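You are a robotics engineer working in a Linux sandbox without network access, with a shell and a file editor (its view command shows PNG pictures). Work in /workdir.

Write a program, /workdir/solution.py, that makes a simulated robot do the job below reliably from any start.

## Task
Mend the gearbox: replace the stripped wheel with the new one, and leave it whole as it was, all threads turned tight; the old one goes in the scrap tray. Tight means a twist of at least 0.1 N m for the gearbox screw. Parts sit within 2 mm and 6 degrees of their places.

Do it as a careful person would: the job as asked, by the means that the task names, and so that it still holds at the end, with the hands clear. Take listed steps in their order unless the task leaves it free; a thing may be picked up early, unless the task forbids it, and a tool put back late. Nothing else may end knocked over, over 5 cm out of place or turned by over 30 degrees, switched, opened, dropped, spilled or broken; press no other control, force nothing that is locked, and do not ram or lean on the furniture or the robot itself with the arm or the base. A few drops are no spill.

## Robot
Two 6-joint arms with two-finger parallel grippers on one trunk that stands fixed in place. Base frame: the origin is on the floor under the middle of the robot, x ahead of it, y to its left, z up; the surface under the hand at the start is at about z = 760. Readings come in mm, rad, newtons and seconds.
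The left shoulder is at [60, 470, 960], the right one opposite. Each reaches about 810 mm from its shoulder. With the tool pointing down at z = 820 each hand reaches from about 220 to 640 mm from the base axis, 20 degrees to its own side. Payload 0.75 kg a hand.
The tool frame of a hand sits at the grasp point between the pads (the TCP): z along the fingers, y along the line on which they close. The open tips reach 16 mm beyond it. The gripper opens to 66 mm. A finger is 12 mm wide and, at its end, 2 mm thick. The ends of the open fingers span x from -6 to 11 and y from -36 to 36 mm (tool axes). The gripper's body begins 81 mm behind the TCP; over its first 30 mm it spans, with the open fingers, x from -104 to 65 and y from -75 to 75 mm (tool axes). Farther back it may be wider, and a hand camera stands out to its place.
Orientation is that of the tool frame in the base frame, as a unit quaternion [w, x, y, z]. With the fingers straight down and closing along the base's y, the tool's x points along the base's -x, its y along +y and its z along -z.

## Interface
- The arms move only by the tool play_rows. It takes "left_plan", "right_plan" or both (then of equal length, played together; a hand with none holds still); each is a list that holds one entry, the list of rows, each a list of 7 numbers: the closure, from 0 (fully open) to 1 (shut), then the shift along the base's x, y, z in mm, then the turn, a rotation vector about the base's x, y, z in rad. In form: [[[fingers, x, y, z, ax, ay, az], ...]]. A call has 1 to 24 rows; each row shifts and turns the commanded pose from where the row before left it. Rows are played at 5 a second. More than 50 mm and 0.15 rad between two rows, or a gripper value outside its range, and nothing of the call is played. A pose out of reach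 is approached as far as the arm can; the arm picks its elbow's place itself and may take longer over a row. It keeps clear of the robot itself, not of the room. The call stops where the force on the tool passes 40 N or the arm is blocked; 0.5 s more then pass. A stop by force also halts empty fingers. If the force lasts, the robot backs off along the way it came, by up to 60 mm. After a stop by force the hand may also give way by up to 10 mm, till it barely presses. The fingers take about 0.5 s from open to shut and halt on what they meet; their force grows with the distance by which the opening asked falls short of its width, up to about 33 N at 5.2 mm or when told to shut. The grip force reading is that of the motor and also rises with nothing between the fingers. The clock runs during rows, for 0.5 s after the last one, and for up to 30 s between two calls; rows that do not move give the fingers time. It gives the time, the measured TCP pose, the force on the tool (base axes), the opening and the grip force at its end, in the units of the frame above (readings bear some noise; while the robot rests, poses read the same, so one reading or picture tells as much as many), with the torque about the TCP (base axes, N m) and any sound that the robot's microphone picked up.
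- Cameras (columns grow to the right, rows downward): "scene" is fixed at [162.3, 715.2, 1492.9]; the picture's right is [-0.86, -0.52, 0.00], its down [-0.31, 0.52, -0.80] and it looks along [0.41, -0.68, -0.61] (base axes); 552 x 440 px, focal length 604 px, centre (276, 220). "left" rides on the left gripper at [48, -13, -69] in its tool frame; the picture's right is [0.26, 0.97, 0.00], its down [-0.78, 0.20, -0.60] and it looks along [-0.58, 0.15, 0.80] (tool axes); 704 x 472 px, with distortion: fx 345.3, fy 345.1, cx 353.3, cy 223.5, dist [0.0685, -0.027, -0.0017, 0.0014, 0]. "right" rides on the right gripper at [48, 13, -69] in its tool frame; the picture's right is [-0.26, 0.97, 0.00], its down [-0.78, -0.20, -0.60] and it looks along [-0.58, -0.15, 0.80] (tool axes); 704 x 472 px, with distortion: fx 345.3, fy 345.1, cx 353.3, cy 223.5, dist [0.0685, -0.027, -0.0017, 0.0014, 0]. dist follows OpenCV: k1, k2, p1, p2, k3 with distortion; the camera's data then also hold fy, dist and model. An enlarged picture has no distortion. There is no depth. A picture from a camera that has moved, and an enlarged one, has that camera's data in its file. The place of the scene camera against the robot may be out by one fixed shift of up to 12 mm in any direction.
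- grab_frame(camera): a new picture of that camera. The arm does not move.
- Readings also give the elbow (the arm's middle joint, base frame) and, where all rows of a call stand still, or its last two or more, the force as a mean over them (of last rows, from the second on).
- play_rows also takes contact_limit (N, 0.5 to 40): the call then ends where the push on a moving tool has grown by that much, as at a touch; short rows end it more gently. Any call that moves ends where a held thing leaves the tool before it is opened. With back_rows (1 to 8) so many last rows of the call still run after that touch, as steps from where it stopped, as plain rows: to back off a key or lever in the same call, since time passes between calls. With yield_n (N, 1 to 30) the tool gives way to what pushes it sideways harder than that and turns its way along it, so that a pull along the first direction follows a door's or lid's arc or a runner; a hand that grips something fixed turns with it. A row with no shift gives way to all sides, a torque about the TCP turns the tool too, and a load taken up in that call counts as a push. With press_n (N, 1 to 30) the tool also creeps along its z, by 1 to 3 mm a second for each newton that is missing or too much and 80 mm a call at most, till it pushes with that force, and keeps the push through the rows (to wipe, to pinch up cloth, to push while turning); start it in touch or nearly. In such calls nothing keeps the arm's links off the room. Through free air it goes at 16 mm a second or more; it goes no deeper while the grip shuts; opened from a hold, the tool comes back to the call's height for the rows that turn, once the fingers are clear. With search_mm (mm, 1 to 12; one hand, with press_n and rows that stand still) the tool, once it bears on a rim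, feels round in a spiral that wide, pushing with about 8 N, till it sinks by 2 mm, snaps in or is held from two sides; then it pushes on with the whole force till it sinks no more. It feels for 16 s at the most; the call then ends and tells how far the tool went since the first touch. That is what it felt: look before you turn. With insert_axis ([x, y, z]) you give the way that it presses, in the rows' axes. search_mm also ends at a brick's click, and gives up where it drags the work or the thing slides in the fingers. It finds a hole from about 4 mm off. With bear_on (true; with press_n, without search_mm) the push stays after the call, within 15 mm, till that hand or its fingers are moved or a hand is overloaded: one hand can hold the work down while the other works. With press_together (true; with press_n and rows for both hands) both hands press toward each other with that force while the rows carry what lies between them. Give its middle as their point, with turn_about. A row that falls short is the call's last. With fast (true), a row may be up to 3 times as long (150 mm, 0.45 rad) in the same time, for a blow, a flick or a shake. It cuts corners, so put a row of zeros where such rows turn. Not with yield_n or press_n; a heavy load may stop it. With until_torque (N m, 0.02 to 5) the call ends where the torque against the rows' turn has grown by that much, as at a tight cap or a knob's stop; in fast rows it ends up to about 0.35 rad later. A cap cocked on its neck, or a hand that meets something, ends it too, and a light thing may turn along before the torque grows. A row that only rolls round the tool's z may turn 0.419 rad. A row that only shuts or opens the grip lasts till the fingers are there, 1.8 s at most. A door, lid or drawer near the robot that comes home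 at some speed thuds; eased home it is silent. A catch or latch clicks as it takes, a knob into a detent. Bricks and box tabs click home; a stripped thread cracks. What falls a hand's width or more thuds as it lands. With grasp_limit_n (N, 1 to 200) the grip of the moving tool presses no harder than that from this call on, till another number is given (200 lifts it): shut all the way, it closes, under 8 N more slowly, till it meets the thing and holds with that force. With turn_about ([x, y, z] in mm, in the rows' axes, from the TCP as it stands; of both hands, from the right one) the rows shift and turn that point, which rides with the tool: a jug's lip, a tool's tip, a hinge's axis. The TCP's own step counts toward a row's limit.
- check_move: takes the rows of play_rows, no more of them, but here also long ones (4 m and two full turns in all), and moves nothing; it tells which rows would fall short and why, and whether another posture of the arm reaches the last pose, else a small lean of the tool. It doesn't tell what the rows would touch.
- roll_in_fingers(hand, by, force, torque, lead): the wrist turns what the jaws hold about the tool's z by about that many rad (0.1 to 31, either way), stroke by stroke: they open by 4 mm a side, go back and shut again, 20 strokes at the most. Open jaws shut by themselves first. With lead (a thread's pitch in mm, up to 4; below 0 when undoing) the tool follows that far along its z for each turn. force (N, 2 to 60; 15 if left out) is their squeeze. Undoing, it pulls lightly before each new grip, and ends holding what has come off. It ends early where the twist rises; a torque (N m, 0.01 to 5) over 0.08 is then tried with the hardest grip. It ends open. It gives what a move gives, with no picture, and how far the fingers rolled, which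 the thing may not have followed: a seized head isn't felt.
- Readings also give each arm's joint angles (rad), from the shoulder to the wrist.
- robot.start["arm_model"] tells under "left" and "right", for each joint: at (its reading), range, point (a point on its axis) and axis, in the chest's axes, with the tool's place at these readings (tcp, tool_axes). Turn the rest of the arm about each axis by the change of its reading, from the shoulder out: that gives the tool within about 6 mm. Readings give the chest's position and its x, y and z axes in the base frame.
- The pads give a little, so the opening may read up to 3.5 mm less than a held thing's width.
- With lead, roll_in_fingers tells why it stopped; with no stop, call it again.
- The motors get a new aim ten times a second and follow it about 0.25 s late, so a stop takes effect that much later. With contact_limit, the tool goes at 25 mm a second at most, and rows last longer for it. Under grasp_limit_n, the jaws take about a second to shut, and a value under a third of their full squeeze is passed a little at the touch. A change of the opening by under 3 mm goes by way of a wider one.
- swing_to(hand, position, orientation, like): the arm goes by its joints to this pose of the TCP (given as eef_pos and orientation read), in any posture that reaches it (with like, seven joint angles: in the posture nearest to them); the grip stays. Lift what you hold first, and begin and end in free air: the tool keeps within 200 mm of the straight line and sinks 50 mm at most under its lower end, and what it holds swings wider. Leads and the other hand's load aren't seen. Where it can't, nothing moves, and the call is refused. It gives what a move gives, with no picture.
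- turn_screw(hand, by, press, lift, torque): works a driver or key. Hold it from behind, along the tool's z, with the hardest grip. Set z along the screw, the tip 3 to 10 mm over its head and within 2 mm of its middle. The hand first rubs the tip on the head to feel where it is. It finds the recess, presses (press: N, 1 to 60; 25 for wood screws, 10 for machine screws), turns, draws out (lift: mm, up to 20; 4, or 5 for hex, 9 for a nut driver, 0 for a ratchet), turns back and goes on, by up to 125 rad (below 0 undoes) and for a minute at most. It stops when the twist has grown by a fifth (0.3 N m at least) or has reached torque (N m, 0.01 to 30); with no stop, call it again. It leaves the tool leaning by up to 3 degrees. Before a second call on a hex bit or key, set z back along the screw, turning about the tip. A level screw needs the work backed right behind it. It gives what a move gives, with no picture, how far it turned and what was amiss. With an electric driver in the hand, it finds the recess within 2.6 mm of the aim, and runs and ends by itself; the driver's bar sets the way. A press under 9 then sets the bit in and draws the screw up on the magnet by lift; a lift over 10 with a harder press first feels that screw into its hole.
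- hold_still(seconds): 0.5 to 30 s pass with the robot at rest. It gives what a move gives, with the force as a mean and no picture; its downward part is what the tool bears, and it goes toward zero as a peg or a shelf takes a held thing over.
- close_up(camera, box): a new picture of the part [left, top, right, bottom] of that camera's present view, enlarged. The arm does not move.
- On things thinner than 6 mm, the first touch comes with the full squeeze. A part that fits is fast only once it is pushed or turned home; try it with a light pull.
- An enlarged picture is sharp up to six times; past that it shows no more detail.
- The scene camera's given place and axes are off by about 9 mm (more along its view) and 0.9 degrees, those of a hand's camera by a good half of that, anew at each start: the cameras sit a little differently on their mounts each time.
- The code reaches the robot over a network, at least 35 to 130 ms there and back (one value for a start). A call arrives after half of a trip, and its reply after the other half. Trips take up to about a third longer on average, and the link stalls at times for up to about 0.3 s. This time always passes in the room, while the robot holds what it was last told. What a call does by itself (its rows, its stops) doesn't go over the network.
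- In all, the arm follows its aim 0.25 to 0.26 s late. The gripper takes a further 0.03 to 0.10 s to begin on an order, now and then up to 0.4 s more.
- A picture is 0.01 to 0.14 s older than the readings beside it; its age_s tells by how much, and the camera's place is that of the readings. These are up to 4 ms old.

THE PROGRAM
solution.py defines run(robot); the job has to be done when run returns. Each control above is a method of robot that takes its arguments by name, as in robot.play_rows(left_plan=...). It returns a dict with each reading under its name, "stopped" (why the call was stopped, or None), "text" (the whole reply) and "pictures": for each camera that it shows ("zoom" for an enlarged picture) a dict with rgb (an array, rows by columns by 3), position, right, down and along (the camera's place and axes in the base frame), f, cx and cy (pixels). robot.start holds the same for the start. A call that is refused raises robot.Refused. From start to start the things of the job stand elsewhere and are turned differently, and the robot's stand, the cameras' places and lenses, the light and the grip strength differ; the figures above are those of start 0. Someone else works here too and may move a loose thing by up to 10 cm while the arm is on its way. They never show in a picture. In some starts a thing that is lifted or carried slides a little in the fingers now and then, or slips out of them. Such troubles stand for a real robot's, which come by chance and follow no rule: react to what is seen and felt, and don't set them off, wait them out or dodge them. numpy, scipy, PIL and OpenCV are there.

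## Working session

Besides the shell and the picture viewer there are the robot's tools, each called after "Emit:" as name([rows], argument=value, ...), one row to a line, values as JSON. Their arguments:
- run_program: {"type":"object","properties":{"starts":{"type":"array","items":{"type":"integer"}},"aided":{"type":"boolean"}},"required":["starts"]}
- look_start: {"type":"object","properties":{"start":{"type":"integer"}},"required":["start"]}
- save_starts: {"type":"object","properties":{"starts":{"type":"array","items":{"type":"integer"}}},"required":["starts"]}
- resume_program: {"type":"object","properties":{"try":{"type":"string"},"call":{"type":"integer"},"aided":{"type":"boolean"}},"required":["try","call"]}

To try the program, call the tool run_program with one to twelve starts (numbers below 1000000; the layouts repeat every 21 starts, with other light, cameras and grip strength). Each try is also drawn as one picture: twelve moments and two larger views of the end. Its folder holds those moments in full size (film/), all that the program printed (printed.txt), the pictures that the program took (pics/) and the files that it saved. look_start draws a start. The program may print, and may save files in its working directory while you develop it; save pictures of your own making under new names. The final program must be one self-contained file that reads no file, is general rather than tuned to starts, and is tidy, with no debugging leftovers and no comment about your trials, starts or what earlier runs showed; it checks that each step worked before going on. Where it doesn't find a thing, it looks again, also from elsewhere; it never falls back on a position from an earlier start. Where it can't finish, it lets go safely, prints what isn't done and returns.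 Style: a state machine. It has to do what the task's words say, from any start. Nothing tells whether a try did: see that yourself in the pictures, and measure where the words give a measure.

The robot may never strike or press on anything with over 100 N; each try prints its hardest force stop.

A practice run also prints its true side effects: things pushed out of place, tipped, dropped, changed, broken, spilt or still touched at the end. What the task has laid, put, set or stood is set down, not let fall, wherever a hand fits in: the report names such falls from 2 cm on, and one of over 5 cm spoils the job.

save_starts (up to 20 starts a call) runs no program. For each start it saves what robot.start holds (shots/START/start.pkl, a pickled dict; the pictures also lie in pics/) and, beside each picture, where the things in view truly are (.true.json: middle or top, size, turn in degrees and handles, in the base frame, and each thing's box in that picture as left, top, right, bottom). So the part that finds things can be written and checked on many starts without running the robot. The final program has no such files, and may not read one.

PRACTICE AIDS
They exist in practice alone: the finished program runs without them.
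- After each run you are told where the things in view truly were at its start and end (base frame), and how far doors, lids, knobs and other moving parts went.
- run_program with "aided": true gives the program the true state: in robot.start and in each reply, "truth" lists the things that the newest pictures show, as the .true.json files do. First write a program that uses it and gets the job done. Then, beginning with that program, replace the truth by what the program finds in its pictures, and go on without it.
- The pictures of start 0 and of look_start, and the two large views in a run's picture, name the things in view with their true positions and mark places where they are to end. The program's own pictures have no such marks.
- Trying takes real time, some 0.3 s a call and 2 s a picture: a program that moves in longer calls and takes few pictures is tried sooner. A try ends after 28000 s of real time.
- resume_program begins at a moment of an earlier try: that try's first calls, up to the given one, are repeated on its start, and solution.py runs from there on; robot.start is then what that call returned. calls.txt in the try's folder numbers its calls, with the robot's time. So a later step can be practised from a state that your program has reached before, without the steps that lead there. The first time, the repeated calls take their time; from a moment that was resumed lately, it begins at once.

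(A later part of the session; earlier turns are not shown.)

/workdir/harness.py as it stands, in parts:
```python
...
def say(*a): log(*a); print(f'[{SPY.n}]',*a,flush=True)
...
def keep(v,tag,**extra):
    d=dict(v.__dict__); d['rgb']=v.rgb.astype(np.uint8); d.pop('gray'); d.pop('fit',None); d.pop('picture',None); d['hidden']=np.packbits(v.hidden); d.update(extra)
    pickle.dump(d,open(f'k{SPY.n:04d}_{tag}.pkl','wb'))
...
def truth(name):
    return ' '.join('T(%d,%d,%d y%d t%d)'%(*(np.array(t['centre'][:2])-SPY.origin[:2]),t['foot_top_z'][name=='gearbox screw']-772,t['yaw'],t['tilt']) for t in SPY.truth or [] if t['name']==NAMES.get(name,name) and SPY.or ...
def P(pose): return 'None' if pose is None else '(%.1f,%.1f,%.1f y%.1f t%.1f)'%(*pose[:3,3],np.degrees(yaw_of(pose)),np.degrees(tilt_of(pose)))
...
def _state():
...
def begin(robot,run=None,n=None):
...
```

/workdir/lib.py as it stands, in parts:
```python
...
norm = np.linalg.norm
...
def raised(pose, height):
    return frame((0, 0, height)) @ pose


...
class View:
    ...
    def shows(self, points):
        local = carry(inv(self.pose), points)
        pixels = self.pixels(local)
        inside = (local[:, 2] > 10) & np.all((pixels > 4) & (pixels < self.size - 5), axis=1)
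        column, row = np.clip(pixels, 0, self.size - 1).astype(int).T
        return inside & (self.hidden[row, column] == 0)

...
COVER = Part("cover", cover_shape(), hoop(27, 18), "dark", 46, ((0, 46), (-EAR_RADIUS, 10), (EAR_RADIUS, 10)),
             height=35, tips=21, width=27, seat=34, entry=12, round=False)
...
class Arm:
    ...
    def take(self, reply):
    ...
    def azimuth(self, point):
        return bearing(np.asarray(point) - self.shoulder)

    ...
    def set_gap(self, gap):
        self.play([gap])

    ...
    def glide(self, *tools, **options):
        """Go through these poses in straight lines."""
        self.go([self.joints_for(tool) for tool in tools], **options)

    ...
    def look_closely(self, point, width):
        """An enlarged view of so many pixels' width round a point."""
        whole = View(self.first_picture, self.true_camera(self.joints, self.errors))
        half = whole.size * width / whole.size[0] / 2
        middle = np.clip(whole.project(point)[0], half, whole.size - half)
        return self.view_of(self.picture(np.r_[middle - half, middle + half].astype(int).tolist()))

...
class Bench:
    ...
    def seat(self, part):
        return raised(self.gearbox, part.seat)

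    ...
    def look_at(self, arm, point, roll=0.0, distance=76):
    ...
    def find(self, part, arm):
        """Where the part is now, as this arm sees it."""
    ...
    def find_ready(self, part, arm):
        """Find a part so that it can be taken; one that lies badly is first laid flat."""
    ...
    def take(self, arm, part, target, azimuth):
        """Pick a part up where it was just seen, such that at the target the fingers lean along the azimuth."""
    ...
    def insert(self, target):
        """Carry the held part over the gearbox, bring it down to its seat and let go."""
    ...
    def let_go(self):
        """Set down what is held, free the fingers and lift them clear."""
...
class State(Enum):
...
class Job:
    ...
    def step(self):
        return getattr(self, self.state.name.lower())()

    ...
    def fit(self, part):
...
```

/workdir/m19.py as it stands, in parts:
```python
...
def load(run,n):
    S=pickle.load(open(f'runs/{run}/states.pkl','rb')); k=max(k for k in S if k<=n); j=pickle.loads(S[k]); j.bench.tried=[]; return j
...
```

```bash
cd /workdir && ls runs | tail -60 | tr '\n' ' '; echo; for d in runs/04[3-9]_* runs/03[5-9]_* runs/04[0-2]_*; do n=$(grep -E "left the fingers|leaves|left the tool|held thing|sits badly" $d/printed.txt 2>/dev/null | cut -c1-110 | head -4 | tr '\n' '|'); [ -n "$n" ] && echo "$(basename $d): $n"; done
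```

```text
041_start23 041_start26 041_start27 041_start28 041_start35 042_start22 042_start23 042_start27 042_start30 042_start31 042_start33 042_start34 042_start36 042_start37 042_start38 042_start44 042_start48 043_start23 043_start48 044_start23 044_start48 045_start22 045_start48 046_start37 047_start50 047_start51 047_start52 047_start54 047_start56 047_start57 047_start58 047_start63 047_start64 047_start65 047_start67 047_start69 048_start100 048_start101 048_start102 048_start103 048_start104 048_start105 048_start106 048_start107 048_start108 048_start109 048_start110 048_start111 049_start126 049_start127 049_start128 049_start129 049_start130 049_start132 049_start133 049_start134 049_start135 049_start138 049_start139 049_start143 
047_start50: 0@0 1@33 2@223 drop cover (-5.2,13.3,75.9) [244] take off the cover: the cover has left the fingers|2@245 3@269 [280] take off the thrust ring: the thrust ring has left the fingers|3@281 drop thrust ring (13.7,23.7,75.1) [296] take off the thrust ring: the thrust ring has left the fingers|
047_start51: 0@0 1@33 2@227 drop cover (-9.0,37.7,76.8) [250] take off the cover: the cover has left the fingers|2@251 3@279 4@302 5@332 drop new wheel (11.6,44.6,73.7) [351] fit the new wheel: the new wheel has left the fi|
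047_start52: 0@0 1@33 2@232 3@261 drop thrust ring (6.8,10.4,74.1) [276] take off the thrust ring: the thrust ring has left|3@296 4@319 5@351 drop new wheel (23.4,44.2,75.4) [370] fit the new wheel: the new wheel has left the fingers|
047_start54: 0@0 1@33 2@242 drop cover (18.5,66.7,75.1) [263] take off the cover: the cover has left the fingers|2@264 3@292 4@314 drop stripped wheel (15.1,-34.9,72.0) [334] put the stripped wheel in the scrap tray: the st|4@364 5@392 [407] fit the new wheel: the left arm was stopped: stopped (left hand): the held thing left the to|
047_start56: 0@0 1@33 2@231 3@259 drop thrust ring (19.3,40.6,74.7) [274] take off the thrust ring: the thrust ring has lef|3@275 4@299 drop stripped wheel (25.0,-63.9,68.8) [320] put the stripped wheel in the scrap tray: the stripped|4@321 5@372 drop new wheel (45.2,20.4,70.3) [391] fit the new wheel: the new wheel has left the fingers|
047_start57: 0@0 1@33 2@255 3@283 4@304 drop stripped wheel (35.6,-98.2,72.1) [323] put the stripped wheel in the scrap tra|4@324 5@373 6@404 drop thrust ring (2.0,10.2,73.3) [421] fit the thrust ring: the thrust ring has left the fin|6@436 7@482 drop cover (-8.6,17.7,71.8) [499] fit the cover: the cover has left the fingers|
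047_start58: 0@0 1@32 2@241 3@269 drop thrust ring (27.7,54.8,73.4) [284] take off the thrust ring: the thrust ring has lef|3@303 4@324 drop stripped wheel (48.2,-132.7,69.4) 5@361 6@393 7@416 drop cover (-21.7,78.6,74.4) [433] fit th|
047_start63: 0@0 1@33 2@214 3@246 4@268 drop stripped wheel (58.5,-165.3,71.8) [288] put the stripped wheel in the scrap tr|
047_start64: 0@0 1@33 2@195 drop cover (-8.0,52.1,73.1) [218] take off the cover: the cover has left the fingers|2@219 3@247 4@268 drop stripped wheel (67.7,-195.2,76.4) [287] put the stripped wheel in the scrap tray: the s|4@288 5@319 drop new wheel (-0.9,65.9,73.7) [338] fit the new wheel: the new wheel has left the fingers|5@430 6@461 [473] fit the thrust ring: the left arm was stopped: stopped in row 7 (left hand): the held thing |
047_start67: 0@0 1@33 2@206 drop cover (-13.4,53.4,71.8) [228] take off the cover: the cover has left the fingers|2@229 3@257 4@279 drop stripped wheel (83.1,-234.3,73.1) [299] put the stripped wheel in the scrap tray: the s|4@300 5@347 6@378 drop thrust ring (20.9,44.7,73.3) [395] fit the thrust ring: the thrust ring has left the fi|6@467 [481] fit the thrust ring: the left arm was stopped: stopped in row 6 (left hand): the held thing left t|
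047_start69: 0@0 1@33 2@191 3@222 4@245 5@276 drop new wheel (-2.9,59.8,71.6) [295] fit the new wheel: the new wheel has le|
048_start101: fit the cover: the left arm was stopped: stopped in row 7 (left hand): the held thing left the tool; the comma|
048_start103: fit the cover: the left arm was stopped: stopped in row 7 (left hand): the held thing left the tool; the comma|
048_start104: fit the new wheel: the new wheel has left the fingers|fit the new wheel: the new wheel has left the fingers|
049_start126: 0@0 1@33 2@211 [229] take off the cover: the cover has left the fingers|2@230 3@256 4@278 5@310 6@348 [360] fit the thrust ring: the thrust ring has left the fingers|
049_start130: 0@0 1@33 2@211 3@239 4@261 drop stripped wheel (58.6,-164.6,75.0) [282] put the stripped wheel in the scrap tr|
049_start132: 0@0 1@33 2@204 3@238 4@260 5@290 drop new wheel (-4.0,67.6,73.4) [309] fit the new wheel: the new wheel has le|
049_start133: 6@336 drop thrust ring (8.4,24.6,74.5) [354] fit the thrust ring: the thrust ring has left the fingers|
049_start135: 0@0 1@33 2@215 drop cover (-14.5,51.5,72.6) [237] take off the cover: the cover has left the fingers|2@238 3@266 drop thrust ring (6.9,10.0,73.4) [280] take off the thrust ring: the thrust ring has left the fing|
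049_start138: 0@0 1@33 2@241 [258] take off the cover: the left arm was stopped: stopped (left hand): the held thing left th|2@259 3@283 4@304 drop stripped wheel (10.9,-28.9,70.0) [324] put the stripped wheel in the scrap tray: the st|4@325 5@356 drop new wheel (-14.7,60.0,73.4) [375] fit the new wheel: the new wheel has left the fingers|
049_start139: 0@0 1@33 2@212 3@241 drop thrust ring (-11.0,14.9,73.3) [257] take off the thrust ring: the thrust ring has le|
049_start143: 0@0 1@33 2@227 3@255 4@279 drop stripped wheel (31.2,-84.1,74.2) [299] put the stripped wheel in the scrap tra|
040_start23: 1@66 [80] undo the screws: the right arm was stopped: stopped in row 18 (right hand): the held thing left the |1@81 2@263 3@294 [306] take off the thrust ring: the thrust ring has left the fingers|3@307 4@310 5@340 [357] fit the new wheel: the new wheel has left the fingers|
040_start27: 0@0 1@33 [50] undo the screws: the right arm was stopped: stopped in row 15 (right hand): the held thing left |1@51 [65] undo the screws: the right arm was stopped: stopped in row 15 (right hand): the held thing left the |1@66 [80] undo the screws: the right arm was stopped: stopped in row 16 (right hand): the held thing left the |1@81 [95] undo the screws: the right arm was stopped: stopped in row 16 (right hand): the held thing left the |
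042_start31: 0@0 1@33 2@227 3@257 4@278 5@310 6@340 7@371 [383] fit the cover: the left arm was stopped: stopped in row 7 (|7@384 [396] fit the cover: the cover has left the fingers|
042_start34: 0@0 1@33 2@206 [225] take off the cover: the cover has left the fingers|2@226 3@270 4@291 5@321 [335] fit the new wheel: the left arm was stopped: stopped in row 7 (left hand): the h|
042_start37: 0@0 1@33 2@236 3@264 4@285 5@316 6@347 7@381 [395] fit the cover: the cover has left the fingers|
042_start38: 3@287 4@291 5@322 6@365 [377] fit the thrust ring: the left arm was stopped: stopped in row 7 (left hand): the|
```

```bash
cd /workdir && cat harness.py dev_chaos.py dv.sh m19.py chk.py ed.py mont.py
```

```text
import sys,pickle,time,os,traceback,copyreg,functools
sys.path.insert(0,'/workdir')
import numpy as np, cv2, lib, viz
from lib import *
def part_by_name(n): return {p.name:p for p in (COVER,RING,OLD_WHEEL,NEW_WHEEL,TRAY)}[n]
copyreg.pickle(Part,lambda p:(part_by_name,(p.name,)))
LOG=open('dev.txt','w',buffering=1) if os.path.basename(os.getcwd())!='workdir' else sys.stdout
def log(*a): print(f'[{SPY.n} {SPY.t:.0f}]',*a,file=LOG)
def say(*a): log(*a); print(f'[{SPY.n}]',*a,flush=True)
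lib.print=say
class Spy:
    def __init__(s,robot,n=0):
        s._r=robot; s.start=robot.start; s.Refused=robot.Refused; s.n=n; s.t=0; s.log=[]; s.last=None; s.truth=None; s.origin=None
        s.see(robot.start)
    def see(s,r):
        if r.get('truth'):
            s.truth=r['truth']
            for t in s.truth:
                if t['name']=='gearbox kit board': s.origin=np.array([t['centre'][0]-40,t['centre'][1]+20,772])
    def __getattr__(s,name):
        f=getattr(s._r,name)
        def call(**k):
            try: r=f(**k)
            except s.Refused as e: log('REFUSED',name,e); raise
            s.n+=1; s.t=r.get('time_s',s.t); s.last=r; s.see(r)
            if r.get('stopped'): log(f'STOP {name}:',r['stopped'])
            text=' / '.join(l for l in r['text'].split('\n') if not l.startswith(('left_','right_','chest','time_s','left joints','right joints','truth')))
            if any(w in text for w in('out of reach','sound','heard','thud','click','crack')): log(f'{name}:',text[:300])
            s.log.append((s.n,name,k,{a:b for a,b in r.items() if a not in('pictures','truth')}))
            return r
        return call
def show(v,items=(),tag=''):
    cv2.imwrite(f'v{SPY.n:04d}_{tag}.jpg',viz.draw(v,items,f'{SPY.n} {tag}'),[1,88])
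def keep(v,tag,**extra):
    d=dict(v.__dict__); d['rgb']=v.rgb.astype(np.uint8); d.pop('gray'); d.pop('fit',None); d.pop('picture',None); d['hidden']=np.packbits(v.hidden); d.update(extra)
    pickle.dump(d,open(f'k{SPY.n:04d}_{tag}.pkl','wb'))
NAMES={'cover':'gearbox cover','thrust ring':'brass thrust ring','stripped wheel':'stripped wheel','new wheel':'wheel','scrap tray':'scrap tray'}
def truth(name):
    return ' '.join('T(%d,%d,%d y%d t%d)'%(*(np.array(t['centre'][:2])-SPY.origin[:2]),t['foot_top_z'][name=='gearbox screw']-772,t['yaw'],t['tilt']) for t in SPY.truth or [] if t['name']==NAMES.get(name,name) and SPY.origin is not None and 'centre' in t)
def P(pose): return 'None' if pose is None else '(%.1f,%.1f,%.1f y%.1f t%.1f)'%(*pose[:3,3],np.degrees(yaw_of(pose)),np.degrees(tilt_of(pose)))
def V(v): return '('+','.join('%.1f'%x for x in v)+')'
def patch(owner,name):
    f=getattr(owner,name)
    def deco(g):
        setattr(owner,name,lambda *a,**k:g(f,*a,**k))
    return deco
FITS=[]
@patch(Fit,'__init__')
def _(f,s,*a,**k): f(s,*a,**k); FITS.append(s); del FITS[:-80]
def fit_of(pose):
    return next((x for x in FITS[::-1] if x.pose is pose),None)
def F(x): return '' if x is None else f'n{x.count} s{x.share:.2f} dev{norm(x.deviation):.1f}'
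def tint(v,part,pose): return v.colour(carry(pose,part.face))
@patch(Arm,'sight_board')
def _(f,s,v):
    before=s.true_camera(s.joints,s.errors); ok=f(s,v); x=FITS[-1]
    tip=lambda c:carry(c@inv(s.mount(s.errors)),(4,0,16)); seen=inv(x.pose)@before
    log(f'   board {s.name} {ok} {F(x)} innov',V(tip(seen)-tip(before)),'resid',V(tip(seen)-tip(s.true_camera(s.joints,s.errors))))
    if JOB.state is State.LOCATE or not ok: show(v,[(BOARD,np.eye(4) if ok else x.pose)],'board')
    return ok
@patch(Arm,'sight_fingers')
def _(f,s,p):
    e=s.errors.copy(); ok=f(s,p); log('   fingers',s.name,ok,F(FITS[-1]),'change',V(s.errors[6:9]-e[6:9]),V((s.errors[9:12]-e[9:12])*1e3),'off',V(s.errors[:6]*1e3)); return ok
@patch(lib,'spot')
def _(f,v,part,guess,half):
    t=time.process_time(); pose=f(v,part,guess,half); log('  spot',part.name,half,P(pose),F(fit_of(pose)),tint(v,part,pose) if pose is not None else '',truth(part.name),'%.1fs'%(time.process_time()-t))
    show(v,[(part.shape,guess if pose is None else pose)],'spot'); keep(v,'spot',guess=guess,half=half,part=part.name); return pose
@patch(lib,'spot_slanted')
def _(f,v,part,point,half,share):
    t=time.process_time(); pose=f(v,part,point,half,share); x=fit_of(pose) or FITS[-1]; log('  slant',part.name,half,pose is not None,P(x.pose),'dir %.0f'%np.degrees(bearing(x.pose[:3,2])),F(x),tint(v,part,x.pose),truth(part.name),'%.1fs'%(time.process_time()-t))
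    show(v,[(part.shape,x.pose)],'slant'); keep(v,'spot',guess=frame(point),half=half,part=part.name); return pose
@patch(Bench,'open_gearbox')
def _(f,s,arm):
    v=f(s,arm); log('  housing',P(s.gearbox),F(FITS[-1])); return v
@patch(Bench,'is_seated')
def _(f,s,part,v):
    ok=f(s,part,v); x=FITS[-1]; log('  seated',part.name,ok,P(x.pose),F(x),tint(v,part,x.pose),truth(part.name)); show(v,[(part.shape,x.pose)],'seated'); keep(v,'seated',guess=s.seat(part),part=part.name); return ok
@patch(Bench,'check_hold')
def _(f,s):
    part,before=s.held; r=f(s); x=FITS[-1]; log('  hold',part.name,r,'gap',s.at_work.gap,P(x.pose),F(x),'step',V(x.step*[1,1,1,57,57,57]),truth(part.name)); show(x.views[0],[(part.shape,x.pose)],'hold'); keep(x.views[0],'hold',guess=x.guess,pivot=x.pivot,part=part.name); return r
@patch(Bench,'pick')
def _(f,s,arm,part,pose,tool,gap,within):
    log('  pick',part.name,P(pose),'lean %.1f'%np.degrees(np.pi-tilt_of(tool)),'rel %.0f'%np.degrees(np.pi-tilt_of(inv(pose)@tool)),'room %.1f %.1f'%(clearance(carry(tool,finger_points(gap))),clearance(carry(tool,PALM)))); f(s,arm,part,pose,tool,gap,within); log('  picked gap',arm.gap,'F',arm.reply[arm.name+'_wrist_force'])
@patch(Bench,'lower')
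def _(f,s,tool,h):
    r=f(s,tool,h); a=s.at_work; log('  lowered %.1f'%r,P(a.tool@s.held[1]),'F',a.reply[a.name+'_wrist_force'],'gap',a.gap); return r
@patch(Bench,'release')
def _(f,s):
    a=s.at_work; log('  release',s.held[0].name,P(a.tool@s.held[1])); f(s)
@patch(Arm,'come_down')
def _(f,s,tool,*a,**k):
    n=SPY.n
    try: r=f(s,tool,*a,**k); return r
    finally: SPY.n-n==1 and s.gap<26 and s.gap>20 and JOB.bench.held is None or log('   down x%d'%(SPY.n-n),'miss',V(s.miss(tool)),'lead',V((s.lead-USUAL_LEAD)[1]*1e3),'F',s.reply[s.name+'_wrist_force'],'bend %.2f'%s.joints[2])
@patch(Screw,'__init__')
def _(f,s,arm,place):
    f(s,arm,place); log('  screw',V(place),arm.name,'dist %.0f'%arm.distance(place),'lean %.0f'%np.degrees(s.lean),'span',V(s.span(7)),V(s.span(-.95)))
@patch(Screw,'sight_head')
def _(f,s):
    v,p=f(s); log('   head',V(p-s.place)); show(v,[(HEAD,frame(p))],'head'); return v,p
@patch(Screw,'rise')
def _(f,s):
    r=f(s); log('  rise %.2f'%r,'top %.2f'%(s.top),V(s.place),truth('gearbox screw')); return r
@patch(Screw,'stroke')
def _(f,s,last,*pace):
    first=s.angle; n=len(SPY.log); r=f(s,last,*pace); h=s.arm.name; a,b=SPY.log[-2][3],SPY.log[-1][3]
    log('  stroke %.2f..%.2f'%(first,last),*pace,r,'gap',a[h+'_finger_gap'],b[h+'_finger_gap'],'grip',b[h+'_gripper_force'],'end',V(s.arm.miss(s.pose(last,0))),'F',b[h+'_wrist_force'],'M',b[h+'_torque'][2]); return r
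@patch(Screw,'grip')
def _(f,s):
    n=SPY.n; a=s.arm
    try: f(s)
    finally: log('   land x%d'%(SPY.n-n-2),'miss',V(a.miss(s.pose(s.angle,0))),'shift',V((a.lead-USUAL_LEAD)[1,1:3]*1e3),'F',a.reply[a.name+'_wrist_force'],'gap',a.gap,'bend %.2f'%a.joints[2])
LAST={}
@patch(Screw,'hover')
def _(f,s,a):
    r=f(s,a)
    if id(s) in LAST: log('  ncc %.2f'%cv2.matchTemplate(LAST[id(s)],r[4:-4,4:-4],cv2.TM_CCOEFF_NORMED).max(),V(s.place),truth('gearbox screw'))
    LAST[id(s)]=r; return r
STOP_AT=None; MAX_FAIL=7
class Halt(Exception): pass
@patch(Job,'step')
def _(f,s):
    LOOKS[0]=0; _state(); log('=====',s.state.name); print(f'{s.state.value[:0]}{list(State).index(s.state)}@{SPY.n}',end=' ')
    if s.state is STOP_AT or sum(s.failures.values())>=MAX_FAIL: raise Halt
    return f(s)
JOB=None
def _state():
    job=JOB
    if job is None or SPY.n in SPY.states: return
    b=job.bench; r=b.robot; b.robot=None; old={}
    for n,a in b.arms.items(): a.robot=None; old[n]=a.reply,a.first_picture; a.first_picture=None; a.reply={k:v for k,v in a.reply.items() if k not in('pictures','truth')}
    try: SPY.states[SPY.n]=pickle.dumps(job)
    finally:
        b.robot=r
        for n,a in b.arms.items(): a.robot=r; a.reply,a.first_picture=old[n]
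for _n in('swing_to','picture'):
    @patch(Arm,_n)
    def _(f,s,*a,**k): _state(); return f(s,*a,**k)
def begin(robot,run=None,n=None):
    global SPY,JOB
    if run is None:
        SPY=Spy(robot); SPY.states={}; JOB=Job(SPY)
    else:
        first,origin=pickle.load(open(f'/workdir/runs/{run}/first.pkl','rb'))
        states={k:v for k,v in pickle.load(open(f'/workdir/runs/{run}/states.pkl','rb')).items() if k<=n}; job=pickle.loads(states.pop(n))
        SPY=Spy(robot,n); SPY.states=states; job.bench.robot=SPY; SPY.origin=origin; job.bench.__dict__.setdefault('tried',[])
        for a in job.bench.arms.values():
            a.robot=SPY; a.first_picture=first[a.name]
            if a.name+'_eef_pos' in robot.start: a.take(robot.start)
        JOB=job
    pickle.dump(({n:a.first_picture for n,a in JOB.bench.arms.items()},SPY.origin),open('first.pkl','wb'))
    return JOB
def end():
    _state(); pickle.dump(SPY.states,open('states.pkl','wb')); pickle.dump(SPY.log,open('log.pkl','wb')); say('END t %.0f cpu %.0f'%(SPY.t,time.process_time()))
def guarded(f):
    def run(robot):
        try: f(robot)
        except Halt: pass
        except Exception: traceback.print_exc(file=sys.stdout); traceback.print_exc(file=LOG)
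        finally: end()
    return run
LOOKS=[0]
@patch(Bench,'find')
def _(f,s,*a): LOOKS[0]=0; return f(s,*a)
@patch(Bench,'look_at')
def _(f,s,*a,**k):
    LOOKS[0]+=1
    if LOOKS[0]>MAX_LOOKS: say('too many looks'); raise Halt
    return f(s,*a,**k)
MAX_LOOKS=99
DROPS={}
@patch(Bench,'carry_to')
def _(f,s,target):
    part,in_hand=s.held; plan=DROPS.get(part.name)
    if plan:
        share=plan.pop(0)
        if share is not None:
            a=s.at_work; start=aloft(a.tool@in_hand); mid=stepped(start,step_between(start,aloft(target))*share)
            f(s,mid); log('  DROP',part.name,P(a.tool@in_hand)); print('drop',part.name,V((a.tool@in_hand)[:3,3]),end=' ')
            a.set_gap(part.width+8); SPY.hold_still(seconds=1); a.set_gap(0); s.check_grip()
    return f(s,target)
import sys,os; sys.path.insert(0,'/workdir')
import harness
from lib import State
N=None
PLAN={65:{},69:{'new wheel':[.72]},
 50:{'cover':[.12,N,N,.62],'thrust ring':[.25,N,N,.6]},
 51:{'cover':[.3,N,N,.8],'new wheel':[.85]},
 52:{'thrust ring':[.12,N,N,.72],'new wheel':[.78]},
 54:{'cover':[.5],'stripped wheel':[.12],'new wheel':[.93]},
 56:{'thrust ring':[.4],'stripped wheel':[.22],'new wheel':[.68]},
 57:{'stripped wheel':[.35],'thrust ring':[N,.9],'cover':[N,.9]},
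 58:{'thrust ring':[.52],'stripped wheel':[.48],'cover':[N,.4]},
 63:{'stripped wheel':[.6],'thrust ring':[N,.8],'cover':[N,.7]},
 64:{'cover':[.2],'stripped wheel':[.72],'new wheel':[.6]},
 67:{'cover':[.4],'stripped wheel':[.86],'thrust ring':[N,.55]}}
@harness.guarded
def run(robot):
    n=int(os.getcwd().split('start')[-1]); harness.DROPS=PLAN[n]; harness.MAX_LOOKS=16; harness.MAX_FAIL=9
    if n not in (65,69): harness.STOP_AT=State.DO_UP_SCREWS
    harness.begin(robot).run()
#!/bin/bash
# dv.sh run_start pattern-to-drop
cut -c1-${W:-175} /workdir/runs/$1/dev.txt | grep -v 'board .* True' | grep -Ev "${2:-zzzz}"
import sys,pickle,time
from viz import *
import harness
def load(run,n):
    S=pickle.load(open(f'runs/{run}/states.pkl','rb')); k=max(k for k in S if k<=n); j=pickle.loads(S[k]); j.bench.tried=[]; return j
for run,n,part,h in (('047_start63',338,OLD_WHEEL,'right'),('047_start67',410,RING,'left'),('047_start67',432,RING,'left'),('047_start56',450,NEW_WHEEL,'left')):
    j=load(run,n); b=j.bench; arm=b.arms[h]; source=b.places[part]; gap=part.width+(8 if part is RING else 14)
    print(run,harness.P(source))
    for attempt in range(4):
        t=time.time(); opts=sorted(b.rescues(arm,part,gap),key=lambda r:-r[0])
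        for i,(m,grasp,target) in enumerate(opts):
            if all(arm.reaches(p@grasp,bend=.55) for p in (source,target,aloft(source),aloft(target))):
                tool=source@grasp; b.tried.append(tool)
                print('  ',len(opts),i,'merit %.1f'%m,'lean %.0f'%np.degrees(np.pi-tilt_of(tool)),'toward %.0f'%np.degrees(bearing(tool[:3,2])),'rel %.0f'%np.degrees(np.pi-tilt_of(grasp)),'roll %.2f'%arm.joints_for(tool)[5],'room %.1f %.1f'%(clearance(carry(tool,finger_points(gap))),clearance(carry(tool,PALM))),harness.P(target),'roll %.2f'%arm.joints_for(target@grasp)[5],'%.1fs'%(time.time()-t)); break
        else: print('  none',len(opts))
import sys,glob,cv2,json,numpy as np
run=sys.argv[1]; tiles=[]
for d in sorted(glob.glob(f'runs/{run}_start*')):
    fs=sorted(glob.glob(d+'/pics/*.png'),key=lambda f:int(f.split('/')[-1].split('_')[0]))
    rings=[i for i,f in enumerate(fs) if 'zoom' in f and json.load(open(f[:-3]+'json'))['f']<1200]
    lefts=[f for f in fs[rings[-1]:] if 'left' in f] if rings else []
    best=lefts[1] if len(lefts)>1 else None
    im=cv2.imread(best)[40:380,170:520] if best else np.zeros((340,350,3),np.uint8)
    im=(255*(im/255.)**.75).astype(np.uint8); cv2.putText(im,d.split('start')[1]+' '+(best or '').split('/')[-1],(4,18),0,.55,(0,255,255),2); tiles.append(im)
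while len(tiles)%4: tiles.append(tiles[0]*0)
cv2.imwrite('v/m.png',np.vstack([np.hstack(tiles[i:i+4]) for i in range(0,len(tiles),4)]))
def edit(p,*pairs):
    s=open(p).read()
    for a,b in pairs:
        assert s.count(a)==1,(p,a,s.count(a))
        s=s.replace(a,b)
    open(p,'w').write(s)
def cut(p,a,b,new=''):
    s=open(p).read(); assert s.count(a)==1,(a,s.count(a)); i=s.index(a); j=s.index(b,i); open(p,'w').write(s[:i]+new+s[j:])
import sys,pickle,cv2,numpy as np,glob
def load(f):
    if f.endswith('.pkl'): return pickle.load(open(f,'rb'))['pic']['rgb'][:,:,::-1].copy()
    return cv2.imread(f)
def montage(files,out,cols=3,scale=1,gamma=1):
    ims=[]
    for f in files:
        im=load(f) if isinstance(f,str) else f
        if gamma!=1: im=(255*(im/255.)**gamma).astype(np.uint8)
        im=cv2.resize(im,(int(704*scale),int(472*scale)),interpolation=cv2.INTER_AREA)
        if isinstance(f,str): cv2.putText(im,f.split('/')[-1],(5,16),0,0.5,(0,255,255),1)
        ims.append(im)
    while len(ims)%cols: ims.append(ims[0]*0)
    cv2.imwrite(out,np.vstack([np.hstack(ims[i:i+cols]) for i in range(0,len(ims),cols)]))
if __name__=='__main__':
    montage(sys.argv[5:],sys.argv[1],int(sys.argv[2]),float(sys.argv[3]),float(sys.argv[4]))
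```

```bash
cd /workdir && W=200 ./dv.sh 049_start126 'down x|land x|head|ncc|stroke' | sed -n '/COVER_OFF/,/SCRAP/p' | head -60; ls runs/049_start126 | grep -v '^[vk]0' ; ls runs/049_start126/pics | awk -F_ '$1>215 && $1<262' | grep png | tr '\n' ' '; python3 - <<'E'
import json,glob
f=sorted(glob.glob('/workdir/shots/*/pics/*left*.true.json'))[0]
for t in json.load(open(f)) if isinstance(json.load(open(f)),list) else json.load(open(f))['things']: print(json.dumps(t)[:330])
E
```

```text
[211 396] ===== COVER_OFF
[215 401]   spot new wheel 160 (74.0,188.4,-0.0 y-0.1 t0.5) n114 s0.95 dev0.5 light T(74,188,0 y69 t0) 0.4s
[218 405]   spot new wheel 25 (74.1,188.3,-0.4 y0.1 t0.1) n112 s0.93 dev1.1 light T(74,188,0 y69 t0) 0.4s
[222 410]   spot cover 25 (0.4,1.2,33.9 y54.5 t0.6) n117 s0.73 dev0.7 dark T(1,1,34 y-125 t0) 3.4s
[222 410]   pick cover (0.4,1.2,33.9 y54.5 t0.6) lean 9.9 rel 10 room 12.7 68.1
[229 425] take off the cover: the cover has left the fingers
[230 426] ===== COVER_OFF
[233 430]   spot new wheel 25 (74.4,188.2,-0.4 y-0.4 t0.4) n111 s0.93 dev1.1 light T(74,188,0 y69 t0) 0.3s
[237 435]   spot cover 25 (0.5,0.5,34.1 y53.4 t0.6) n126 s0.79 dev0.7 dark T(0,0,34 y-126 t0) 3.4s
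[237 435]   pick cover (0.5,0.5,34.1 y53.4 t0.6) lean 9.8 rel 10 room 12.9 68.4
[244 450]   picked gap 27.1 F [-0.5, 0.6, -5.7]
[247 453]   hold cover True gap 27.1 (-34.6,129.0,77.6 y55.3 t0.5) n103 s0.81 dev0.4 step (0.6,0.1,-0.4,-0.3,0.7,-0.2) T(-35,130,76 y-125 t1)
[250 457]   lowered -0.3 (-35.9,130.4,-0.3 y54.9 t0.1) F [-4.5, 5.3, 6.2] gap 27.1
[250 457]   release cover (-35.9,130.4,-0.3 y54.9 t0.1)
[256 463]   spot cover 25 (-36.4,130.7,0.2 y54.8 t0.8) n136 s0.84 dev0.8 dark T(-36,131,0 y-125 t0) 2.5s
[256 463] ===== RING_OFF
[260 470]   housing (0.7,0.7,-0.0 y55.0 t0.0) n142 s0.82 dev0.8
[260 470]   seated thrust ring True (0.9,0.7,42.1 y55.0 t0.1) n73 s0.85 dev0.4 brass T(1,0,42 y-91 t0)
[260 470]   pick thrust ring (0.7,0.7,42.0 y55.1 t0.0) lean 10.0 rel 10 room 8.8 54.9
[266 480]   picked gap 28.9 F [-0.5, -0.3, -5.6]
[269 482]   hold thrust ring True gap 28.9 (57.1,101.4,73.3 y55.2 t0.5) n54 s0.81 dev0.2 step (-0.3,-0.0,-0.4,-0.1,0.0,0.0) T(57,102,73 y-92 t1)
[272 486]   lowered 2.0 (55.0,99.6,2.0 y54.9 t0.4) F [-7.8, 7.7, 6.0] gap 28.0
[272 486]   release thrust ring (55.0,99.6,2.0 y54.9 t0.4)
[278 492]   spot thrust ring 25 (54.5,99.9,-0.2 y55.2 t0.8) n78 s0.91 dev0.9 brass T(55,99,0 y-83 t0) 0.2s
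[278 492] ===== SCRAP_WHEEL
calls.txt
dev.txt
film
film.png
first.pkl
log.pkl
pics
printed.txt
solution.py
states.pkl
217_zoom.png 226_zoom.png 229_zoom.png 233_zoom.png 241_zoom.png 250_left.png 253_left.png 258_left.png {"name": "wheel", "centre": [479.0, 178.0, 786.0], "size": [73.0, 73.0, 28.0], "yaw": 69.0, "tilt": 0, "foot_top_z": [772.0, 800.0], "box": [340, 200, 397, 252]}
{"name": "gearbox cover", "centre": [405.0, -10.0, 824.0], "size": [127.0, 90.0, 35.0], "yaw": -125.0, "tilt": 0, "foot_top_z": [806.0, 841.0], "box": [159, 90, 266, 191]}
{"name": "gearbox screw", "centre": [437.0, 35.0, 812.0], "size": [11.0, 11.0, 15.0], "yaw": -90.0, "tilt": 0, "foot_top_z": [804.0, 819.0], "box": [252, 180, 263, 190]}
{"name": "gearbox screw", "centre": [374.0, -55.0, 812.0], "size": [11.0, 11.0, 15.0], "yaw": -90.0, "tilt": 0, "foot_top_z": [804.0, 819.0], "box": [162, 95, 176, 108]}
{"name": "scrap", "top": [500.0, -280.0, 776.0], "size": [104.0, 99.0], "yaw": -90.0}
{"name": "yellow stubby screwdriver", "centre": [375.0, -261.0, 820.0], "size": [95.0, 36.0, 33.0], "yaw": 96.0, "tilt": 83, "foot_top_z": [771.0, 869.0], "handles": [[375.0, -265.0, 846.0]]}
{"name": "spare wiper motor", "centre": [423.0, -69.0, 802.0], "size": [229.0, 128.0, 61.0], "yaw": -90.0, "tilt": 0, "foot_top_z": [771.0, 833.0], "box": [34, 75, 274, 194]}
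{"name": "gearbox kit board", "centre": [445.0, -30.0, 784.0], "size": [640.0, 260.0, 48.0], "yaw": -90.0, "tilt": 0, "foot_top_z": [760.0, 808.0], "box": [-24, -31, 516, 291]}
{"name": "scrap tray", "centre": [500.0, -280.0, 785.0], "size": [110.0, 105.0, 26.0], "yaw": -90.0, "tilt": 0, "foot_top_z": [772.0, 798.0], "box": [-24, 94, 24, 151]}
{"name": "red motor switch", "centre": [638.0, -260.0, 878.0], "handles": [[638.0, -261.0, 881.0]], "moves": "turns", "axis": [1.0, 0.0, 0.0], "pivot": [638.0, -260.0, 876.0], "now": 12.0, "shut_open": [-12.0, 12.0]}
{"name": "black switch box", "centre": [638.0, -260.0, 865.0], "size": [70.0, 32.0, 20.0], "yaw": -90.0, "tilt": 0, "foot_top_z": [855.0, 875.0]}
```

```bash
cd /workdir && ls runs/049_start126/pics | grep png | tr '\n' ' '; ls runs/049_start126/v02[2-9]* runs/049_start138/v02[5-9]*; grep -n "gearbox screw\|T(.*T(" runs/049_start126/dev.txt | tail -3; tail -25 runs/049_start126/printed.txt | cut -c1-260
```

```text
000_left.png 000_right.png 000_scene.png 007_right.png 011_right.png 015_right.png 018_right.png 026_left.png 030_left.png 034_left.png 037_left.png 042_left.png 049_zoom.png 052_zoom.png 057_zoom.png 066_zoom.png 074_zoom.png 083_zoom.png 091_zoom.png 100_zoom.png 108_zoom.png 118_zoom.png 121_zoom.png 125_zoom.png 134_zoom.png 146_zoom.png 149_zoom.png 154_zoom.png 162_zoom.png 171_zoom.png 178_zoom.png 186_zoom.png 194_zoom.png 202_zoom.png 209_zoom.png 217_zoom.png 226_zoom.png 229_zoom.png 233_zoom.png 241_zoom.png 250_left.png 253_left.png 258_left.png 270_left.png 274_left.png 285_left.png 294_left.png 298_left.png 308_zoom.png 317_left.png 323_right.png 327_right.png 337_right.png 347_right.png 351_right.png 356_left.png 360_left.png 369_left.png 377_left.png 390_left.png 394_left.png 398_left.png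 407_left.png 411_left.png 415_left.png 420_left.png 424_left.png 428_left.png 432_left.png 437_left.png 441_left.png 445_left.png 449_left.png 466_left.png 470_left.png runs/049_start126/v0222_spot.jpg
runs/049_start126/v0233_spot.jpg
runs/049_start126/v0237_spot.jpg
runs/049_start126/v0247_hold.jpg
runs/049_start126/v0256_spot.jpg
runs/049_start126/v0260_seated.jpg
runs/049_start126/v0269_hold.jpg
runs/049_start126/v0278_spot.jpg
runs/049_start126/v0284_spot.jpg
runs/049_start126/v0287_seated.jpg
runs/049_start126/v0297_hold.jpg
runs/049_start138/v0252_spot.jpg
runs/049_start138/v0262_spot.jpg
runs/049_start138/v0266_spot.jpg
runs/049_start138/v0274_hold.jpg
runs/049_start138/v0283_spot.jpg
runs/049_start138/v0287_seated.jpg
runs/049_start138/v0295_hold.jpg
101:[195 372]   rise 5.80 top 52.60 (33.2,45.1,0.0) T(33,45,53 y-142 t0) T(-31,-44,53 y88 t0)
103:[199 376]   ncc 0.14 (33.2,45.0,0.0) T(33,45,53 y-142 t0) T(-31,-44,53 y88 t0)
107:[206 387]   ncc -0.13 (32.7,45.2,0.0) T(32,46,53 y93 t0) T(-31,-45,53 y88 t0)
0@0 1@33 2@211 [229] take off the cover: the cover has left the fingers
2@230 3@256 4@278 5@310 6@348 [360] fit the thrust ring: the thrust ring has left the fingers
6@361 [372] fit the thrust ring: the thrust ring lies where the left hand cannot take it
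6@373 [380] fit the thrust ring: the thrust ring lies where the left hand cannot take it
6@381 [388] fit the thrust ring: the thrust ring lies where the left hand cannot take it
6@389 [396] fit the thrust ring: the thrust ring lies where the left hand cannot take it
6@397 [415] fit the thrust ring: the fingers missed the thrust ring
6@416 [439] fit the thrust ring: the left hand does not get down to its place
[440] Not done: fit the thrust ring; fit the cover; turn the screws tight; take the hands away
[443] END t 766 cpu 113
```

```bash
cd /workdir && python3 mont.py v/m.png 2 1.0 0.8 runs/049_start126/pics/270_left.png runs/049_start126/pics/274_left.png runs/049_start126/pics/298_left.png runs/049_start126/pics/377_left.png runs/049_start138/v0266_spot.jpg runs/049_start138/v0283_spot.jpg
```

```text
(no output)
```

View /workdir/v/m.png

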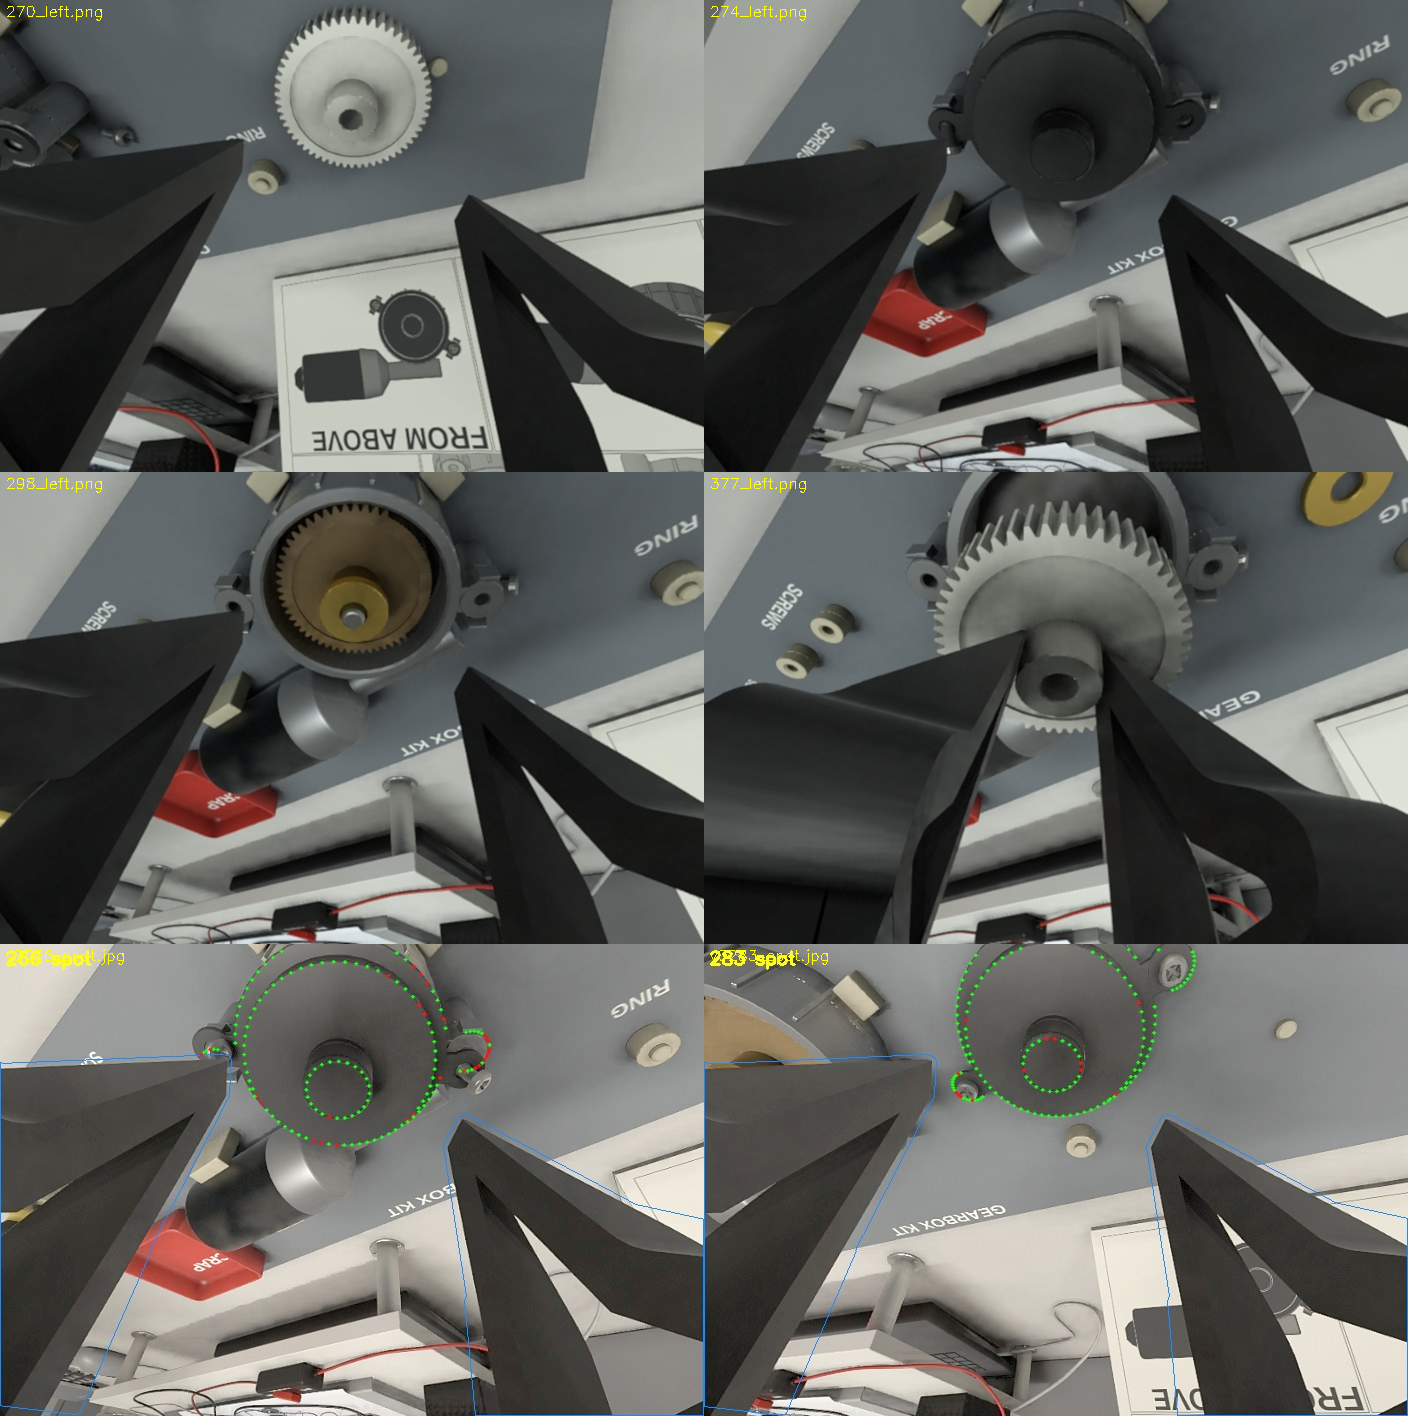

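```bash
cd /workdir && cat viz.py && cat > dev_lost.py <<'E'
import sys,os,pickle; sys.path.insert(0,'/workdir')
import harness, numpy as np
from lib import *
from harness import say, keep, truth
def screws():
    return [t for t in harness.SPY.truth if t['name']=='gearbox screw']
def place(t): return np.array(t['centre'],float)-harness.SPY.origin
@harness.guarded
def run(robot):
    n=int(os.getcwd().split('start')[-1]); rnd=np.random.default_rng(n)
    job=harness.begin(robot); b=job.bench; arm=job.left
    while job.state is not State.COVER_OFF:
        try: job.state=job.step()
        except Trouble as t: say(t); b.let_go()
    for k in range(7):
        try:
            pose=b.find(COVER,arm)
            S=screws(); bad=len(S)<2 or any(t['tilt']>14 or place(t)[2]<30 for t in S)
            print('|',k,harness.P(pose),truth('gearbox screw'),end=' ')
            if bad: break
            b.find_ready(COVER,arm)
            b.take(arm,COVER,b.seat(COVER),arm.azimuth(np.zeros(3)))
            if norm(pose[:2,3])>3: b.insert(b.seat(COVER)); continue
            arm.set_gap(COVER.width+rnd.uniform(3,8)); harness.SPY.hold_still(seconds=1); b.held=None
            arm.set_gap(45); arm.glide(raised(arm.tool,20))
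        except Trouble as t: say(t); b.let_go()
    for _ in range(3):
        try:
            b.find(COVER,arm); job.fit(COVER); break
        except Trouble as t: say(t); b.let_go()
    harness._state(); say('READY',truth('gearbox screw'))
    for s in job.screws:
        for roll in (0,1.7,-1.7):
            v=b.look_at(s.arm,s.place*1.3,roll,distance=110); S=screws()
            keep(v,'wide',truth=[(place(t),t['yaw'],t['tilt']) for t in S],ear=s.place,gearbox=b.gearbox)
            for t in S:
                if (t['tilt']>14 or place(t)[2]<30) and v.shows(place(t)[None])[0]:
                    keep(s.arm.look_closely(place(t),120),'close',truth=[(place(t),t['yaw'],t['tilt'])],ear=s.place,gearbox=b.gearbox)
    say('LAST',truth('gearbox screw'))
E
cp dev_lost.py solution.py
```

```text
import lib,cv2,numpy as np,pickle
from lib import *
from mont import montage
np.set_printoptions(precision=2,suppress=True,linewidth=170)
def cam_of(p):
    T=np.eye(4); T[:3,:3]=Rotation.from_matrix(np.array([p['right'],p['down'],p['along']]).T).as_matrix(); T[:3,3]=p['position']; return T
def draw(v,items=(),text='',gamma=0.7,mask=True):
    im=(255*(v.rgb[:,:,::-1]/255.)**gamma).astype(np.uint8).copy()
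    if mask:
        c,_=cv2.findContours(v.hidden.copy(),cv2.RETR_LIST,cv2.CHAIN_APPROX_SIMPLE); cv2.drawContours(im,c,-1,(255,120,0),1)
    for it in items:
        shape,pose=it[:2]; ch=v.in_sight(shape,pose)
        if not ch.any(): continue
        z=np.sqrt(v.focal[0]/345)
        P,n,off,w=v.edge_offsets(shape,pose,ch,2*z)
        for p,o in zip(v.project(P),off): cv2.circle(im,tuple((p*16).astype(int)),20,(0,255,0) if abs(o)<z else (0,0,255),-1,cv2.LINE_AA,4)
    cv2.putText(im,text,(5,20),0,0.6,(0,255,255),2); return im
def kload(f):
    d=pickle.load(open(f,'rb')); v=View.__new__(View); v.__dict__.update(d); v.rgb=v.rgb.astype(np.float32); v.gray=v.rgb.mean(2)
    v.hidden=np.unpackbits(v.hidden)[:v.gray.size].reshape(v.gray.shape); return v
def ray(v,uv):
    K=np.array([[v.focal[0],0,v.centre[0]],[0,v.focal[1],v.centre[1]],[0,0,1]]); n=cv2.undistortPoints(np.array(uv,float).reshape(-1,1,2),K,np.array(v.distortion,float)).reshape(-1,2)
    return np.c_[n,np.ones(len(n))]@v.pose[:3,:3].T
def back(v,uv,z):
    r=ray(v,uv); return v.pose[:3,3]+r*((z-v.pose[2,3])/r[:,2])[:,None]
def lines(im,v,P,col=(0,0,255),closed=True):
    cv2.polylines(im,[(v.project(np.array(P,float))*16).astype(np.int32)],closed,col,1,cv2.LINE_AA,4)
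def ring(c,r): return np.array([np.array(c,float)+r*heading(a) for a in np.arange(60)*np.pi/30])
```

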